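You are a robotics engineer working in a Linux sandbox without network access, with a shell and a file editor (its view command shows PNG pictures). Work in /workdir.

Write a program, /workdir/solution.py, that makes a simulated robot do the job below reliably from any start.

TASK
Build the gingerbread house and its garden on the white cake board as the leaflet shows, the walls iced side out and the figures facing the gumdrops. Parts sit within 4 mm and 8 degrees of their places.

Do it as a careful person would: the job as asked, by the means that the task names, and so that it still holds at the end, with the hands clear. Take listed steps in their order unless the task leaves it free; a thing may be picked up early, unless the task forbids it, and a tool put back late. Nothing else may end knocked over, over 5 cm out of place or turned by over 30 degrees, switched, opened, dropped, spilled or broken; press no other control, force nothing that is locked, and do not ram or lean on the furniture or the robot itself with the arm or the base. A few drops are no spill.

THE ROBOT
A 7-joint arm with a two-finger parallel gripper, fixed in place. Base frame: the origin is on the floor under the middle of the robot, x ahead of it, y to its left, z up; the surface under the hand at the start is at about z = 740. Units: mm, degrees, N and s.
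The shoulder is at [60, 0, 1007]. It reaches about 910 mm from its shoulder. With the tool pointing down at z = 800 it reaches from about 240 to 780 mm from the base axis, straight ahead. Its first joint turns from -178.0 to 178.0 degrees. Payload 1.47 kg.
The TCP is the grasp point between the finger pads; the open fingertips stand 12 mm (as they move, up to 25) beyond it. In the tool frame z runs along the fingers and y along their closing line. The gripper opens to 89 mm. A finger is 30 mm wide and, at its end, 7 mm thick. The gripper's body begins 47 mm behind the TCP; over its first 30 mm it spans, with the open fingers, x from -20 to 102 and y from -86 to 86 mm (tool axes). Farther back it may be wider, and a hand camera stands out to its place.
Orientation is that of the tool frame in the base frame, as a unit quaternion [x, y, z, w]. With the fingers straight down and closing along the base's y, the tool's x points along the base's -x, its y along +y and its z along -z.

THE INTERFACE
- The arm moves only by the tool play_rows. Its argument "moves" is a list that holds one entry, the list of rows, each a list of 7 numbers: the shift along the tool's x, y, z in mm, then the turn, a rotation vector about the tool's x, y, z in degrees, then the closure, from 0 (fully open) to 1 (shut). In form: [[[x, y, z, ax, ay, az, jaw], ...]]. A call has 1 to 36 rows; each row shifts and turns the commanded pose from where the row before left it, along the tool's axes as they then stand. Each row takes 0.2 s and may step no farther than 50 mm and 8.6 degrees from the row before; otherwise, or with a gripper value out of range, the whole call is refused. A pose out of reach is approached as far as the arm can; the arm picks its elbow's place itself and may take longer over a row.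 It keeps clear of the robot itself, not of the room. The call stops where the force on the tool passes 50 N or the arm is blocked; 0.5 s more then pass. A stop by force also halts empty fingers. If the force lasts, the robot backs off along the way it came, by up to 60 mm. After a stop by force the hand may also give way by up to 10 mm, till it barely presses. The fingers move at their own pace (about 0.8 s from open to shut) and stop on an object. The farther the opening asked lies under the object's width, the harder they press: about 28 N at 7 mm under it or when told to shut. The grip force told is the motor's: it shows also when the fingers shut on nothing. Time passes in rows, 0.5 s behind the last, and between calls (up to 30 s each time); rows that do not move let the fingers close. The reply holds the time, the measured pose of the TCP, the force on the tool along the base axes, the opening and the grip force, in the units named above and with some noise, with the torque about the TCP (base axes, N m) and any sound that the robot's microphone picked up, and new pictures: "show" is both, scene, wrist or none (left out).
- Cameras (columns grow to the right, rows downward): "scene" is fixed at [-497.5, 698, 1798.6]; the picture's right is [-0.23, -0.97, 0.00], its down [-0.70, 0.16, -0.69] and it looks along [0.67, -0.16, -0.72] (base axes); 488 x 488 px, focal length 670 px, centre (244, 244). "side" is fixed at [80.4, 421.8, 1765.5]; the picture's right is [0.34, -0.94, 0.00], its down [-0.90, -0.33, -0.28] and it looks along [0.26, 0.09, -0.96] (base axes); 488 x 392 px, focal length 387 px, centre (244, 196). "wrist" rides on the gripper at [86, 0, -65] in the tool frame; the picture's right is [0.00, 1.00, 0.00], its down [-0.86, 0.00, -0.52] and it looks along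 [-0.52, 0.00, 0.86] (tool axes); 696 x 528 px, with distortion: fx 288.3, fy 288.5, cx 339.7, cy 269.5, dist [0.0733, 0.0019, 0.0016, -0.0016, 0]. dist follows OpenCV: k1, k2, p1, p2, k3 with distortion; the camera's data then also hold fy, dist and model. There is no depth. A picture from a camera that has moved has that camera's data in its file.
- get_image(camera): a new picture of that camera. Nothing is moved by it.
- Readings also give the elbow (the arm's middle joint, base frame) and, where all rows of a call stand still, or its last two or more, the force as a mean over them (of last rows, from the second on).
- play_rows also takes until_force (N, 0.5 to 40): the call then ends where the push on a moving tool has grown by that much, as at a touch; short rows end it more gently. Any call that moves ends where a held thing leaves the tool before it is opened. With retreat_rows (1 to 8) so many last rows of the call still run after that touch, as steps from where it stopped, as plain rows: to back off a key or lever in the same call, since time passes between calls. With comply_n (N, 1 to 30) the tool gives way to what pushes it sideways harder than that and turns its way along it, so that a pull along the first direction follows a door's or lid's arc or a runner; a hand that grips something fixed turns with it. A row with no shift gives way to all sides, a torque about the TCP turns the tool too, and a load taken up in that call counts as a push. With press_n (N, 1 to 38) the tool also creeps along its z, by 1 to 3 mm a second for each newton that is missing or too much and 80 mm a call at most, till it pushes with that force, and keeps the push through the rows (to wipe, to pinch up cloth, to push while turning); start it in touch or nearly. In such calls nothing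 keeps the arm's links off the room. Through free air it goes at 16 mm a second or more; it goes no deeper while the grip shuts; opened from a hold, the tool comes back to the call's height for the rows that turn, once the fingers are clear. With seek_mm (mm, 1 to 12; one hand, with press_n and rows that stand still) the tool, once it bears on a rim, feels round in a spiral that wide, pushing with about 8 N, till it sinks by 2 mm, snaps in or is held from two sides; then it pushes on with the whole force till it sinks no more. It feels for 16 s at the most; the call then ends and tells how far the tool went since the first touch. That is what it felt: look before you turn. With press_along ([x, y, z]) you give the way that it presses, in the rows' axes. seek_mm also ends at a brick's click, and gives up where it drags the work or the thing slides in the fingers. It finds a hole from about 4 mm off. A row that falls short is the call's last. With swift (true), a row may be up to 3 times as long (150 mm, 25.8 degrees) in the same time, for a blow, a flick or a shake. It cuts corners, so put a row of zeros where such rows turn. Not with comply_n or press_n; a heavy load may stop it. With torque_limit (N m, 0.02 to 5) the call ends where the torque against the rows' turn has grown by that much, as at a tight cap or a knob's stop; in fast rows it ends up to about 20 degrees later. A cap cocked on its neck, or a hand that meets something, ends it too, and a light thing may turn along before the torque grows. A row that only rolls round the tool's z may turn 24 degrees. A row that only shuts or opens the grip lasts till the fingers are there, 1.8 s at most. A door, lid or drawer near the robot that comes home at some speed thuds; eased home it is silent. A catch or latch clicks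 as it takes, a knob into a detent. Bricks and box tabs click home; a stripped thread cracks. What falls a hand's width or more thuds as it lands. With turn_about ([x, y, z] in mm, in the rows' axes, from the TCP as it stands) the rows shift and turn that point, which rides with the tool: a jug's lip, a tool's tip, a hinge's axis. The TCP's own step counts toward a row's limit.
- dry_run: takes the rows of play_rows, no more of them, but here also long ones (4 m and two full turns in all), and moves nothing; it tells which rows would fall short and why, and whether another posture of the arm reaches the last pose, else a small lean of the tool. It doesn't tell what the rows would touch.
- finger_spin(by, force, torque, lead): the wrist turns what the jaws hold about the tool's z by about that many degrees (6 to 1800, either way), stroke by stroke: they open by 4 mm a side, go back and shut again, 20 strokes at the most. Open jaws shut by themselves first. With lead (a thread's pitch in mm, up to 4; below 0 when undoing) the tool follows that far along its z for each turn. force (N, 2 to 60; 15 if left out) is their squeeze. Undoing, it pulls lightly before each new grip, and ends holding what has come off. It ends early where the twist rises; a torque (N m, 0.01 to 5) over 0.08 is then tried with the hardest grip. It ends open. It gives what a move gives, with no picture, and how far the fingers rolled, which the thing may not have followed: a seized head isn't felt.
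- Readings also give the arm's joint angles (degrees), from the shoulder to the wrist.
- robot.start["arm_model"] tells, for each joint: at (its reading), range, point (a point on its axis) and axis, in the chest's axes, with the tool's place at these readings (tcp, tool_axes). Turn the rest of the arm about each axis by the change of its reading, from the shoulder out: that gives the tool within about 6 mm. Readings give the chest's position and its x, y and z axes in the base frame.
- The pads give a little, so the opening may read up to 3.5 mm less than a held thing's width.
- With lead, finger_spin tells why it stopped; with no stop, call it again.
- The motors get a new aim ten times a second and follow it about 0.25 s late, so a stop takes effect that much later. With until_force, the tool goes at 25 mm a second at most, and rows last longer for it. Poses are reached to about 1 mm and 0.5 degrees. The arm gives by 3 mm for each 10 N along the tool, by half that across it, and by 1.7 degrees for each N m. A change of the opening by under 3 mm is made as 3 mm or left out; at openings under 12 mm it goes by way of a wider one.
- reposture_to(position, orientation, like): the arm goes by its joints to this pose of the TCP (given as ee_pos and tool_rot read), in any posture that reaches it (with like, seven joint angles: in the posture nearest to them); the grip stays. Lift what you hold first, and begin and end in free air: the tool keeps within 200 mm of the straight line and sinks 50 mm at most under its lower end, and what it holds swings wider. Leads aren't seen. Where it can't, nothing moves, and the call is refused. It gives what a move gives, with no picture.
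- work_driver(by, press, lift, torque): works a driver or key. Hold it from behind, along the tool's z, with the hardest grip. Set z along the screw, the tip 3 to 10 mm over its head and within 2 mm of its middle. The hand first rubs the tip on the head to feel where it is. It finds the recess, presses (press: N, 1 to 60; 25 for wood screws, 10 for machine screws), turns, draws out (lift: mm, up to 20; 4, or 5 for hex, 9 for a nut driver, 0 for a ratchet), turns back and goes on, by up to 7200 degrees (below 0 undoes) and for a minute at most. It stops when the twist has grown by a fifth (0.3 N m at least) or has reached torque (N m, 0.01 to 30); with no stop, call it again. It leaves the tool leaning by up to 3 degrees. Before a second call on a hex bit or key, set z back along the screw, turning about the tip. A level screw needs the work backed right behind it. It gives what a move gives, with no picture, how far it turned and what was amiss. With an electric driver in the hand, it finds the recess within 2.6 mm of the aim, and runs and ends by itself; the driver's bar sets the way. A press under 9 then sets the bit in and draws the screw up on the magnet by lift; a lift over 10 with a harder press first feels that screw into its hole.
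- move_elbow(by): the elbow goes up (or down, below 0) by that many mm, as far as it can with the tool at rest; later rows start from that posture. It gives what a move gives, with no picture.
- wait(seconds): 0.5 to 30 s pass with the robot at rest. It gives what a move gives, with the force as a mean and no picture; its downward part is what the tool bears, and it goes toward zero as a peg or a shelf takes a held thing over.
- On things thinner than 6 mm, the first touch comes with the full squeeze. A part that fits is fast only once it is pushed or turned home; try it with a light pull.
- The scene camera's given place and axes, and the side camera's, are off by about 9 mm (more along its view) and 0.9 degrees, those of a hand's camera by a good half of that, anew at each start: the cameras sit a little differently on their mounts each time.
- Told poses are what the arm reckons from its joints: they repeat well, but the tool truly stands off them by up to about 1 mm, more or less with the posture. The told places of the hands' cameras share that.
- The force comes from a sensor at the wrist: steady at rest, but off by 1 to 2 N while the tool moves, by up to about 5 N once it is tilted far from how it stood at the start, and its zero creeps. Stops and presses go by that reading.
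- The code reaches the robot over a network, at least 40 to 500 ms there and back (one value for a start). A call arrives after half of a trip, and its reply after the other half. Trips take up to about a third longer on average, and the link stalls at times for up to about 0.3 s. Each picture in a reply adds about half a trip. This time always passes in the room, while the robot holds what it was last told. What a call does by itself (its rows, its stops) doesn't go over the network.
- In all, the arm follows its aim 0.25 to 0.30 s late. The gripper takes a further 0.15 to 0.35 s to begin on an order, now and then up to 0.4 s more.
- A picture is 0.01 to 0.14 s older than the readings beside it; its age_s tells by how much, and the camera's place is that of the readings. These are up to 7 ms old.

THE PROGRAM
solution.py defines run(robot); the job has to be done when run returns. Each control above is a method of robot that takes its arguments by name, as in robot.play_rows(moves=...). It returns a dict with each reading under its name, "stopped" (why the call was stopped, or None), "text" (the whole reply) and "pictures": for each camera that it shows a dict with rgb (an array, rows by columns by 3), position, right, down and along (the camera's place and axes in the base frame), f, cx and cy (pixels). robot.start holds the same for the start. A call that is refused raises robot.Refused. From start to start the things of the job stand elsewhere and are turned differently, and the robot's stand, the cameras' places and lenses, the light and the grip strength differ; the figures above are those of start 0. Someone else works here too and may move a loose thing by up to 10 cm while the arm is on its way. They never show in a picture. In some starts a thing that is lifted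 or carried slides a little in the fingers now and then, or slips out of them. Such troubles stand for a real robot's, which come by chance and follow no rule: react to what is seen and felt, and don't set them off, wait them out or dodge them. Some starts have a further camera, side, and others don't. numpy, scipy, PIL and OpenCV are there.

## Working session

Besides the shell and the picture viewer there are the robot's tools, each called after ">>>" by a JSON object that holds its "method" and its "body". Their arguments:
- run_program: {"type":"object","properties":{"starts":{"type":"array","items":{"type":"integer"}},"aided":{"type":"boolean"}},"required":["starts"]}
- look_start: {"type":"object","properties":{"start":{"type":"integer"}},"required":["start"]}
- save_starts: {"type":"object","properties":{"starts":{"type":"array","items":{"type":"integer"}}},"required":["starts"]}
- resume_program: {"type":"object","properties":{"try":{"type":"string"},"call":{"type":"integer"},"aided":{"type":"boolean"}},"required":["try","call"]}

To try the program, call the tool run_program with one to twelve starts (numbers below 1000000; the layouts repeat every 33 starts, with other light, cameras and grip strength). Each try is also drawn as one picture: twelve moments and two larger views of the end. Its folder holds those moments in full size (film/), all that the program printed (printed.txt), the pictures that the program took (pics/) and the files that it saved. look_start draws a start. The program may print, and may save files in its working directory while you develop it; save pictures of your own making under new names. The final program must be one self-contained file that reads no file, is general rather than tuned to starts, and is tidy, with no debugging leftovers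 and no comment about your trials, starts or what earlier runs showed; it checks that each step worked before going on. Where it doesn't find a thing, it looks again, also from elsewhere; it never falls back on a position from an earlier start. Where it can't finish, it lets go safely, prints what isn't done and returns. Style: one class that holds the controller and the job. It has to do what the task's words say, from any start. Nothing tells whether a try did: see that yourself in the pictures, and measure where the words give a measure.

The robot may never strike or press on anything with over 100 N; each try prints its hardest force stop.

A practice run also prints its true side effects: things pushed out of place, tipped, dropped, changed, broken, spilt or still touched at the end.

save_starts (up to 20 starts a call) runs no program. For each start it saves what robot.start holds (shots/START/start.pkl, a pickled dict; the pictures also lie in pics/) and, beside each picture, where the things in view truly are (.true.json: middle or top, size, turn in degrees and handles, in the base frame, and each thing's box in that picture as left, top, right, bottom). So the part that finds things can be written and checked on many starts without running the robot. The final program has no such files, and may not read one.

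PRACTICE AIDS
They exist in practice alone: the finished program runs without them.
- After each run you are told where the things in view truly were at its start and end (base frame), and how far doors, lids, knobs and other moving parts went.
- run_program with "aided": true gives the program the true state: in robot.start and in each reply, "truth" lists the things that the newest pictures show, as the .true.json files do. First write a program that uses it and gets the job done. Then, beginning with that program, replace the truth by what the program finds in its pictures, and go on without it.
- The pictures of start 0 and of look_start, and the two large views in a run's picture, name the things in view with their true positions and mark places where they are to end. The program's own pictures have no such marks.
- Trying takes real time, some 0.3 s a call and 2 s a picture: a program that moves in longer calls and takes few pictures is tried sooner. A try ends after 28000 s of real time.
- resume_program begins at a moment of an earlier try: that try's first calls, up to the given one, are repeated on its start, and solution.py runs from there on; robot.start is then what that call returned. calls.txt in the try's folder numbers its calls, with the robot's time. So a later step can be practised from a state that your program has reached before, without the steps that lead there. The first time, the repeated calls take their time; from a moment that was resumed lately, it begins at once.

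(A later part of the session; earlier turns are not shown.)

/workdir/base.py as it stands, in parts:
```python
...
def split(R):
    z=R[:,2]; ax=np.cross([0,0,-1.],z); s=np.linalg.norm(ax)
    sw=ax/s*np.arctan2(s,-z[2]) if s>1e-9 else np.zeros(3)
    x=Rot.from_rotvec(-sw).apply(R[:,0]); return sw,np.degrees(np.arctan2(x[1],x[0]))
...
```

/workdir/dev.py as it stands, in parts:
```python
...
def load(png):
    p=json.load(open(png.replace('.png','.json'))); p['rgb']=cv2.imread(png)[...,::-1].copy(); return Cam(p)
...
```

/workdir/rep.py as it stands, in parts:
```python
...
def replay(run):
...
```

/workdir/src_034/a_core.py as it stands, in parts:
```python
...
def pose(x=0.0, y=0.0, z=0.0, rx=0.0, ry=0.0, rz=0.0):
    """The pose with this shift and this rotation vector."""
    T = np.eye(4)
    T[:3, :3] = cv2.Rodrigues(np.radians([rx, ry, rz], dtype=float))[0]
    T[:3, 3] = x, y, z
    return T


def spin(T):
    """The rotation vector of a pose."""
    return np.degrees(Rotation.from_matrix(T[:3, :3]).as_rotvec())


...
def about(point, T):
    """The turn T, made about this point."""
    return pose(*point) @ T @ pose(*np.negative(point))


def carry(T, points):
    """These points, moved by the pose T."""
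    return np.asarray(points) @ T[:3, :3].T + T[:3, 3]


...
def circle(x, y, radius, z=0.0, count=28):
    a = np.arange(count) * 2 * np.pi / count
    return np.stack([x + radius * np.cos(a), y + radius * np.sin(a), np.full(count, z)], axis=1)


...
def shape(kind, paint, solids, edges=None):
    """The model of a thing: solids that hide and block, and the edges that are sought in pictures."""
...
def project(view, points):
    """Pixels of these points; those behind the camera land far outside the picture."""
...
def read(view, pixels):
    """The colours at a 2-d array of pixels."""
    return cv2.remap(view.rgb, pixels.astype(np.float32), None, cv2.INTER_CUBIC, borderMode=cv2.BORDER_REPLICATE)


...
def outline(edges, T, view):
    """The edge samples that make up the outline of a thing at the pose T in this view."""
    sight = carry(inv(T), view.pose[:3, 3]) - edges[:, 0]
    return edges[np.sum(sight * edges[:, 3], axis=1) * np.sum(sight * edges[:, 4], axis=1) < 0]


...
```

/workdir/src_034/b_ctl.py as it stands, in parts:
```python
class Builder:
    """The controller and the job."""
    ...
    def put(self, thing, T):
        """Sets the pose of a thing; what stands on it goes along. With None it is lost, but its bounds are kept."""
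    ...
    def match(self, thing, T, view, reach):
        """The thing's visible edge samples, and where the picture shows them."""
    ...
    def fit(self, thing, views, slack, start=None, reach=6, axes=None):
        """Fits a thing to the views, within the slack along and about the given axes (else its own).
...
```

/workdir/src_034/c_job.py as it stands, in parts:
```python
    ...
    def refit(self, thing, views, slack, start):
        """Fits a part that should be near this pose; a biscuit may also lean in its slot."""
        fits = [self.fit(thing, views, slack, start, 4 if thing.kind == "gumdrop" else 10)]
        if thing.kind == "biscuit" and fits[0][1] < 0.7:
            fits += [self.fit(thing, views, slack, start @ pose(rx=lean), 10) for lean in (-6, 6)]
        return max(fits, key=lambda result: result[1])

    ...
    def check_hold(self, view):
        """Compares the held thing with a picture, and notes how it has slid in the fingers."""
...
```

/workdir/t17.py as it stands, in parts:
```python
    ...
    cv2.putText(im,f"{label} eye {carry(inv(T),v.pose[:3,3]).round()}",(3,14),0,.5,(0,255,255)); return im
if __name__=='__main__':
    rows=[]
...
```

```bash
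cd /workdir && cat > t56.py <<'E'
exec(open('rep.py').read())
Builder.log=lambda s,*a: None
b,d,_=replay('035_start103')
P=sorted(glob.glob('runs/034_start103/pics/*_wrist.png'),key=lambda p:int(p.split('/')[-1].split('_')[0]))
def view(path):
    p=json.load(open(path.replace('.png','.json'))); p['rgb']=cv2.imread(path)[...,::-1]
    v=b.view('wrist',p); v.number=0; v.tool=v.told@inv(pose(86,0,-65,ry=-31.3)@pose(rz=90)); v.gap=25; return v
T=dict((int(l.split()[0]),float(l.split()[1])) for l in open('runs/034_start103/calls.txt') if l[0].isdigit())
for p in b.parts[4:]: b.put(p,None)
for p in b.parts[:4]: b.put(p,b.board.pose@p.goal)
if __name__=='__main__':
  for path in P:
    c=int(path.split('/')[-1].split('_')[0])
    if not 50<c<215: continue
    v=view(path); tool=carry(inv(b.board.pose),v.tool[:3,3]); out=[]
    if abs(tool[0])<200:
      for part in b.parts[:4]:
        goal=b.board.pose@part.goal
        m=b.match(part,goal,v,2)
        if m and m.count>50:
            U,s=b.refit(part,[v],(2,1,1,6,1,1),goal)
            if s>0.4: out.append(f"{part.name[:6]} lean {spin(inv(goal)@U)[0]:.1f} ({s:.2f})")
    print(c,T.get(c),tool.round(),*out)
E
python t56.py
```

```text
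52 136.2 [ 12. -11. 149.] door g lean -0.3 (0.81)
53 137.2 [ 41. -44. 128.] door g lean 0.9 (0.71)
55 143.0 [-295.   39.  162.]
56 144.6 [-300.   86.  141.]
66 167.4 [ -5.  91. 117.] door g lean -0.6 (0.93) back g lean 1.3 (0.65)
76 191.6 [-33.  90. 142.] door g lean -0.5 (0.91) back g lean 0.1 (0.92)
77 193.6 [-58.  79. 125.] door g lean -0.5 (0.87) back g lean 0.8 (0.89)
79 202.2 [-191. -107.  124.] back g lean -1.0 (0.85)
80 210.1 [-227.  -54.  105.]
90 232.0 [-32.  40. 169.] door g lean -0.8 (0.62) back g lean 0.8 (0.81)
100 248.1 [-52.  41. 106.] door g lean -0.3 (0.82) back g lean 0.8 (0.87)
101 251.3 [-143.  -11.   86.] door g lean 0.2 (0.81) back g lean 0.1 (0.86)
102 254.2 [-359.  -72.  134.]
105 261.2 [-354.  -54.  105.]
114 277.9 [ 32.  41. 168.] door g lean -0.5 (0.56) back g lean 0.4 (0.83)
126 307.6 [ 51.  40. 105.] door g lean -0.4 (0.89) back g lean 0.6 (0.87)
127 308.9 [142. -11.  86.] door g lean 0.2 (0.82) back g lean 0.2 (0.87)
128 310.2 [-99. -76. 151.] door g lean 0.2 (0.77)
130 313.2 [ 58. -56. 157.] door g lean -0.0 (0.58) back g lean 0.4 (0.85)
131 315.2 [195.  33.  90.]
132 316.4 [237.  66.  87.]
139 334.7 [ 66.  40. 121.] back g lean -0.0 (0.46)
146 350.2 [ 88.  41. 147.] back g lean 0.3 (0.52)
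147 351.6 [ 39.  41. 174.] door g lean 4.5 (0.65) back g lean 0.6 (0.49)
148 353.4 [192. -44.  86.]
149 354.9 [249. -25.  88.]
157 370.9 [-67.  39. 123.] door g lean 6.9 (0.51) back g lean -1.3 (0.49)
158 379.8 [-71.  41. 128.] back g lean -2.2 (0.49)
159 380.9 [-72.  41. 128.] back g lean -1.6 (0.43)
165 398.5 [-94.  40. 153.] back g lean 0.5 (0.56)
166 399.5 [-39.  40. 174.] door g lean -0.3 (0.78) back g lean 0.3 (0.77)
167 400.6 [-24.  57. 170.] door g lean -0.1 (0.62) back g lean 0.3 (0.73)
168 402.0 [-24.  57. 170.] door g lean -0.1 (0.61) back g lean 0.3 (0.73)
169 406.3 [-90.  40. 145.] door g lean 0.1 (0.61) back g lean 1.0 (0.61)
171 409.5 [  9.  52. 169.] door g lean -0.3 (0.59) back g lean 0.3 (0.83)
172 410.5 [-56.  83. 141.] door g lean -0.2 (0.47) back g lean 1.3 (0.68)
173 412.6 [-56. -13. 141.] back g lean 1.0 (0.49)
174 413.8 [-77. -28. 126.] back g lean 4.4 (0.53)
175 415.7 [-109.   35.   86.]
184 433.3 [-66.  41. 121.] door g lean -2.2 (0.42)
189 443.6 [-87.  40. 146.]
190 444.6 [-24.  57. 170.]
192 446.5 [-34. -23. 168.] door g lean 0.4 (0.53)
194 448.5 [ 82.  38. 158.] door g lean 4.0 (0.42) back g lean 7.2 (0.42)
195 451.3 [ -3.  91. 178.] back g lean 6.1 (0.42)
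196 453.5 [-84. 109. 157.] back g lean 6.3 (0.47)
197 454.6 [ 215. -123.   84.]
199 459.9 [258. -96.  88.]
205 475.1 [  0.  41. 157.]
206 476.5 [  1.  40. 157.]
212 485.1 [  0.  41. 191.]
213 486.0 [ 61. -14. 146.] back g lean -6.3 (0.40)
214 487.0 [372. -96.  76.]
```

```bash
cd /workdir && cat > mont.py <<'E'
import sys,cv2,glob,numpy as np
run=glob.glob(f'runs/{sys.argv[1]}*')[0]; n=int(sys.argv[2]); W=int(sys.argv[3]); tiles=[]
for c in sys.argv[4:]:
    im=cv2.imread(f'{run}/pics/{int(c):03d}_wrist.png'); im=cv2.resize(im,(W,W*528//696),interpolation=cv2.INTER_AREA); cv2.putText(im,c,(4,18),0,.6,(0,255,255),2); tiles.append(im)
tiles+=[tiles[0]*0]*(-len(tiles)%n)
cv2.imwrite('v/a.png',np.vstack([np.hstack(tiles[i:i+n]) for i in range(0,len(tiles),n)]))
E
python mont.py 034_start103 4 400 146 149 157 159 165 166 167 169 171 172 174 175 184 189 190 194; sed -n '150,196p' runs/034_start103/calls.txt | awk '{printf "%s:%s ",$1,$2}'
```

```text
150:357.1 151:359.0 152:360.0 153:362.5 154:363.7 155:365.6 156:368.5 157:370.9 158:379.8 159:380.9 160:384.9 161:386.9 162:391.8 163:394.4 164:395.3 165:398.5 166:399.5 167:400.6 168:402.0 169:406.3 170:407.6 171:409.5 172:410.5 173:412.6 174:413.8 175:415.7 176:417.9 177:421.2 178:424.5 179:425.3 180:428.7 181:429.7 182:430.9 183:432.1 184:433.3 185:434.7 186:440.0 187:441.7 188:442.6 189:443.6 190:444.6 191:445.6 192:446.5 193:447.5 194:448.5 195:451.3 196:453.5 
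```

View /workdir/v/a.png

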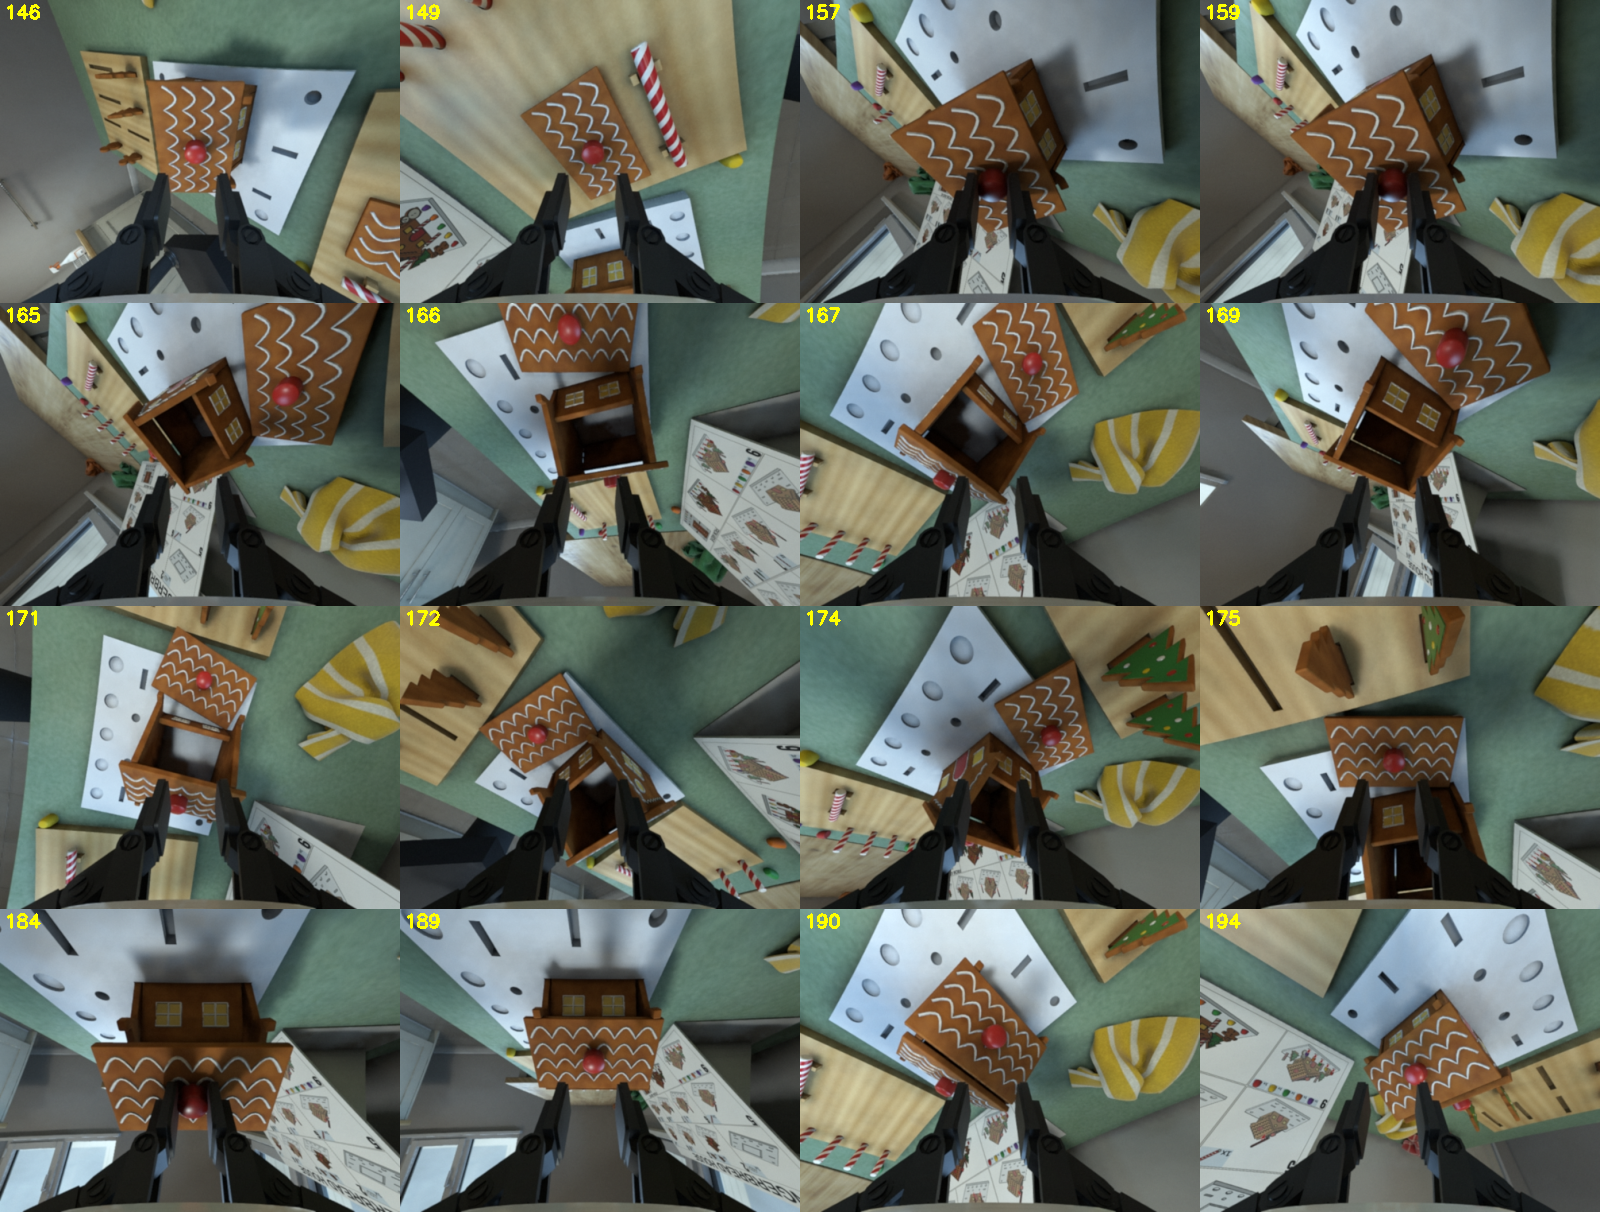

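```bash
cd /workdir && cat > t57.py <<'E'
__name__='x'; exec(open('t56.py').read())
Builder.log=lambda s,*a: print(*[round(x,2) if isinstance(x,float) else x for x in a])
slab=b.parts[5]; b.put(b.parts[4],b.board.pose@b.parts[4].goal)
V={c:view(f'runs/034_start103/pics/{c:03d}_wrist.png') for c in (157,158,159,184)}
# exact tool<-camera from the logged run
m=[v for f in d['fits'] for v in f['views'] if v['camera']=='wrist'][-1]; C=inv(m['tool'])@m['pose']
for v in V.values(): v.tool=v.pose@inv(C); v.gap=22
goal=b.board.pose@slab.goal@pose(y=2,z=22)
hold=inv(V[157].tool)@goal; print('hold',hold[:3,3],spin(inv(np.diag([1,-1,-1,1]))@hold))
b.held=slab; b.hold=hold; tiles=[]
for c in (157,158,159):
    v=V[c]; print(c,'tool in goal',(inv(goal)@v.tool)[:3,3],spin(inv(V[157].tool)@v.tool))
    b.put(slab,v.tool@b.hold); before=slab.pose; b.check_hold(v)
    best=max((b.fit(slab,[v],(3,.3,3,.3,3,.3),v.tool@pose(x,0,z)@about((0,0,18),pose(ry=r))@hold,10,v.tool@pose(z=12)) for x in (-4,0,4) for z in (-4,0,4) for r in (-8,0,8)),key=lambda r:r[1])
    pads=v.tool@pose(z=12); D=inv(pads)@best[0]@inv(v.tool@hold)@pads; print('   best',best[1],D[:3,3],spin(D))
    im=cv2.resize(v.rgb[...,::-1].clip(0,255).astype('u1')[60:440,60:500],None,fx=1.8,fy=1.8); im=(255*(im/255.)**.7).astype('u1')
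    for U,col in ((before,(255,255,0)),(slab.pose,(255,0,255)),(best[0],(0,255,0))):
        for p in (project(v,carry(U,outline(slab.shape.edges,U,v)[:,0]))-60)*1.8: cv2.circle(im,tuple(int(x) for x in p),1,col,-1)
    tiles.append(im)
cv2.imwrite('v/a.png',np.hstack([tiles[0],tiles[2]]))
E
python t57.py
```

```text
hold [-1.13  0.25 33.99] [ 0.3  -0.26 29.92]
157 tool in goal [ 1.3  -0.21 33.99] [-0.  0.  0.]
  hold 0.17 [-0.07 -0.12  0.  ] [ 0.02 -0.03  0.09] loose 0.44 [-0.    0.02  6.31] [-0.07 -2.91  0.14] 0.1
SLID
   best 0.5658687214360069 [-1.95  0.04  8.4 ] [-0.07  0.24  0.06]
158 tool in goal [-0.58  0.26 40.02] [ 0.37  3.07 -0.02]
  hold 0.3 [ 0.02 -0.04 -0.  ] [ 0.02  0.03 -0.  ] loose 0.45 [ 1.55 -0.08 -0.14] [0.05 3.35 0.08] 0.1
   best 0.593786771916047 [-1.95  0.06  8.42] [-0.07  0.22  0.04]
159 tool in goal [-0.33 -0.49 40.87] [ 0.26 -1.12 -0.55]
  hold 0.44 [0.04 0.07 0.09] [-0.05  0.06  0.02] loose 0.46 [-1.3  -0.04  1.52] [0.03 3.31 0.04] 0.1
   best 0.6072624517918925 [-1.75  0.05  8.25] [-0.06  0.3   0.06]
```

View /workdir/v/a.png

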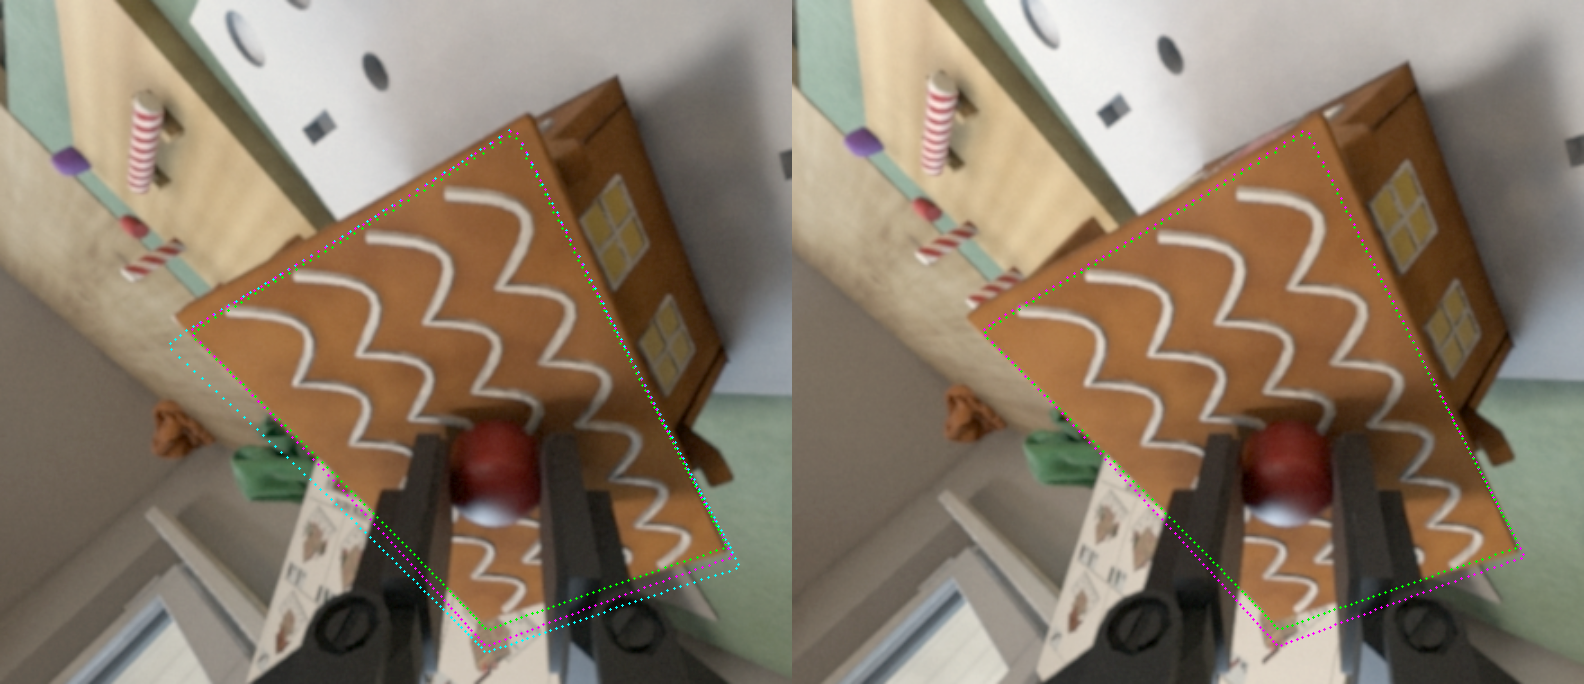

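```bash
cd /workdir && cat > t58.py <<'E'
exec(open('t57.py').read().split("for c in (157,158,159):")[0])
V[149]=view('runs/034_start103/pics/149_wrist.png'); V[148]=view('runs/034_start103/pics/148_wrist.png')
for c in (157,159):
    v=V[c]; pads=v.tool@pose(z=12); R=[]
    for x in (-5,0,5,10):
      for z in (0,5):
        for ry in (-6,0,6):
          for rz in (-5,0,5):
            U,s=b.fit(slab,[v],(3,1,3,1,3,3),v.tool@pose(x,0,z)@about((0,0,18),pose(ry=ry,rz=rz))@hold,8,pads)
            D=inv(pads)@U@inv(v.tool@hold)@pads; R.append((s,*D[:3,3],*spin(D)))
    for r in sorted(R)[::-1][:40:8]: print(c,np.round(r,2))
E
python t58.py; grep -h -E " hold " runs/02[89]_*/log.txt runs/031_*/log.txt | wc -l;  for f in runs/02[3689]_*/log.txt runs/031_*/log.txt; do awk -v f=$f '/== /{p=$4" "$5} /place /{p=$4" "$5" "$6} / hold /{h=$0} /SLID/{ if (p !~ /gumdrop/) print substr(f,6,12),p,h}' $f; done | sed -E 's/\[[0-9]+ [0-9]+s\] +hold//; s/\[[^]]*\] \[[^]]*\] loose/loose/' | cut -c1-130 | head -50
```

```text
hold [-1.13  0.25 33.99] [ 0.3  -0.26 29.92]
157 [ 0.81  2.16 -0.14  4.01 -0.4   3.27  2.35]
157 [0.79 2.29 0.04 4.39 0.12 2.86 2.29]
157 [ 0.78  2.27 -0.04  4.35  0.01  2.89  2.3 ]
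157 [ 0.53  4.3   0.14  2.87  0.42 -3.57  2.41]
157 [ 0.4  -1.68  0.51 -0.11  0.32  7.77  1.95]
159 [ 0.85  2.11 -0.13  4.18 -0.3   3.15  2.31]
159 [ 0.82  2.43 -0.4   5.11  0.18  2.29  1.9 ]
159 [ 0.62 -2.87  0.59  7.99 -0.32  0.55  0.14]
159 [ 0.54  4.01 -0.62  5.05  0.8  -2.54  1.48]
159 [ 0.49  0.94 -0.75  0.21  0.32  6.34  1.57]
581
023_start34/ left wall board  0.58 loose 0.84 [-2.2  -0.14  0.72] [ 0.26 -1.04 -0.09] 2.4
023_start34/ left roof slab  0.17 loose 0.73 [-1.23  0.16  4.44] [-0.17  1.85 -0.23] 7.1
023_start34/ left roof slab  0.67 loose 0.83 [ 0.92  0.1  -0.06] [-0.01 -0.82 -0.68] 6.8
023_start34/ ridge stick board  0.47 loose 0.69 [ 0.99 -0.25  0.5 ] [ 0.04  1.69 -0.25] 11.1
023_start35/ left tree board  0.44 loose 0.6 [3.48 0.13 2.25] [-0.04  0.06  0.03] 2.7
023_start36/ left wall board  0.53 loose 0.81 [-1.29 -0.45  0.27] [-0.22 -0.49 -0.33] 3.4
023_start38/ ridge stick board  0.56 loose 0.76 [1.57 0.18 0.69] [-0.03  1.88  0.17] 11.5
023_start40/ front left post  0.36 loose 0.6 [-0.02  0.05 -0.65] [0.01 0.11 0.  ] 10.6
023_start41/ ridge stick board  0.57 loose 0.77 [ 1.86  0.17 -1.12] [-0.03  0.34  0.16] 10.5
023_start42/ left wall board  0.63 loose 0.79 [-0.99 -0.03  0.32] [-0.27 -0.2   0.04] 2.7
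023_start42/ left roof slab  0.39 loose 0.95 [0.31 0.24 3.01] [-0.27 -0.79  0.35] 5.5
023_start42/ back left post  0.41 loose 0.64 [-0.01  0.13 -0.93] [-0.06  0.22 -0.  ] 11.2
023_start42/ front left post  0.38 loose 0.61 [-0.03 -0.03 -0.92] [-0.01  0.17 -0.  ] 10.5
023_start43/ left roof slab  0.62 loose 0.82 [-0.75 -0.19  0.79] [ 0.05 -0.65  0.22] 4.6
023_start43/ ridge stick board  0.53 loose 0.69 [1.62 0.27 1.53] [-0.05  1.22  0.15] 8.9
023_start44/ ridge stick board  0.46 loose 0.72 [1.65 0.12 0.87] [-0.02  2.09  0.13] 10.9
023_start44/ back left post  0.31 loose 0.58 [-0.03  0.09 -1.08] [-0.   -0.36  0.  ] 10.2
023_start45/ back gable board  0.63 loose 0.83 [-0.39  0.44  1.15] [ 0.31 -0.97  0.26] 2.6
026_start58/ front right post  0.46 loose 0.61 [-0.03 -0.08 -0.5 ] [-0.01  0.12 -0.  ] 11.0
026_start59/ left roof slab  0.59 loose 0.88 [-1.43  0.06  0.93] [-0.06 -0.55 -0.03] 6.9
026_start61/ ridge stick board  0.57 loose 0.77 [1.11 0.09 0.7 ] [-0.01  1.96  0.21] 11.8
026_start63/ left roof slab  0.15 loose 0.53 [ 0.91 -0.06  3.92] [-0.02 -0.91  0.15] 6.0
026_start63/ ridge stick board  0.52 loose 0.74 [1.4  0.05 1.07] [-0.01  1.94  0.14] 4.4
026_start66/ ridge stick board  0.55 loose 0.76 [ 1.17 -0.27 -0.49] [ 0.05  2.18 -0.1 ] 11.5
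026_start68/ right roof slab  0.54 loose 0.85 [-1.99  0.06 -0.4 ] [ 0.41  2.68 -0.26] 6.0
028_start48/ ridge stick board  0.58 loose 0.73 [ 1.08 -0.12 -0.91] [0.02 1.92 0.06] 11.3
028_start48/ back right post  0.37 loose 0.57 [0.02 0.03 0.79] [-0.06 -0.04  0.  ] 10.6
028_start48/ front left post  0.49 loose 0.67 [-0.01 -0.06 -0.58] [-0.01  0.06 -0.  ] 10.4
028_start49/ right roof slab  0.63 loose 0.95 [-1.8  -0.    1.05] [-0.08  0.72  0.08] 4.9
028_start49/ left roof slab  0.0 loose 0.79 [-1.44 -0.13  4.46] [ 0.07 -0.08  0.03] 3.7
028_start52/ left roof slab  0.34 loose 0.79 [ 0.63 -0.03  2.88] [-0.05 -0.51  0.11] 7.4
028_start53/ right roof slab  0.57 loose 0.76 [-0.07 -0.06  0.53] [ 0.05 -0.31 -0.03] 8.0
028_start56/ right roof slab  0.68 loose 0.84 [-1.07  0.26 -0.71] [ 0.12  0.93 -0.05] 6.2
028_start56/ left roof slab  0.16 loose 0.66 [ 0.47 -0.29  6.26] [ 0.02 -0.97  0.59] 5.0
029_start72/ back right post  0.31 loose 0.63 [ 0.05  0.02 -0.53] [-0.07  1.9   0.  ] 10.1
029_start73/ right roof slab  0.09 loose 0.95 [ 0.16 -0.28  4.21] [ 0.26 -0.26 -0.  ] 7.4
029_start74/ right roof slab  0.56 loose 0.72 [-0.64  0.07 -0.13] [-0.04 -0.41 -0.08] 6.1
029_start77/ ridge stick board  0.54 loose 0.71 [2.   0.26 0.99] [-0.04  2.11  0.27] 10.5
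029_start78/ left roof slab  0.68 loose 0.86 [-1.26  0.02 -0.28] [-0.04 -0.07 -0.01] 5.1
029_start79/ left roof slab  0.26 loose 0.75 [-0.05 -0.18  3.23] [ 0.01 -0.38  0.25] 5.3
029_start79/ back right post  0.38 loose 0.6 [0.04 0.29 0.84] [-0.13 -0.57 -0.  ] 8.1
029_start79/ front left post  0.0 loose 0.66 [ 0.06 -0.02  2.39] [-0.   -0.31 -0.  ] 7.4
031_start106 right roof slab  0.22 loose 0.93 [-1.1   0.17  4.59] [-0.02 -7.44 -0.54] 6.1
031_start80/ ridge stick board  0.55 loose 0.71 [ 0.79 -0.15  0.73] [0.02 2.84 0.03] 11.1
031_start84/ ridge stick board  0.48 loose 0.74 [1.43 0.22 0.83] [-0.04  2.09  0.18] 6.3
031_start85/ back right post  0.25 loose 0.46 [0.03 0.12 1.42] [-0.11 -0.24 -0.  ] 10.4
031_start87/ front right post  0.47 loose 0.63 [-0.01  0.03 -0.54] [0.01 0.05 0.  ] 5.8
031_start90/ right roof slab  0.55 loose 0.93 [-1.93  0.24  0.34] [-0.28  0.66  0.06] 7.1
```

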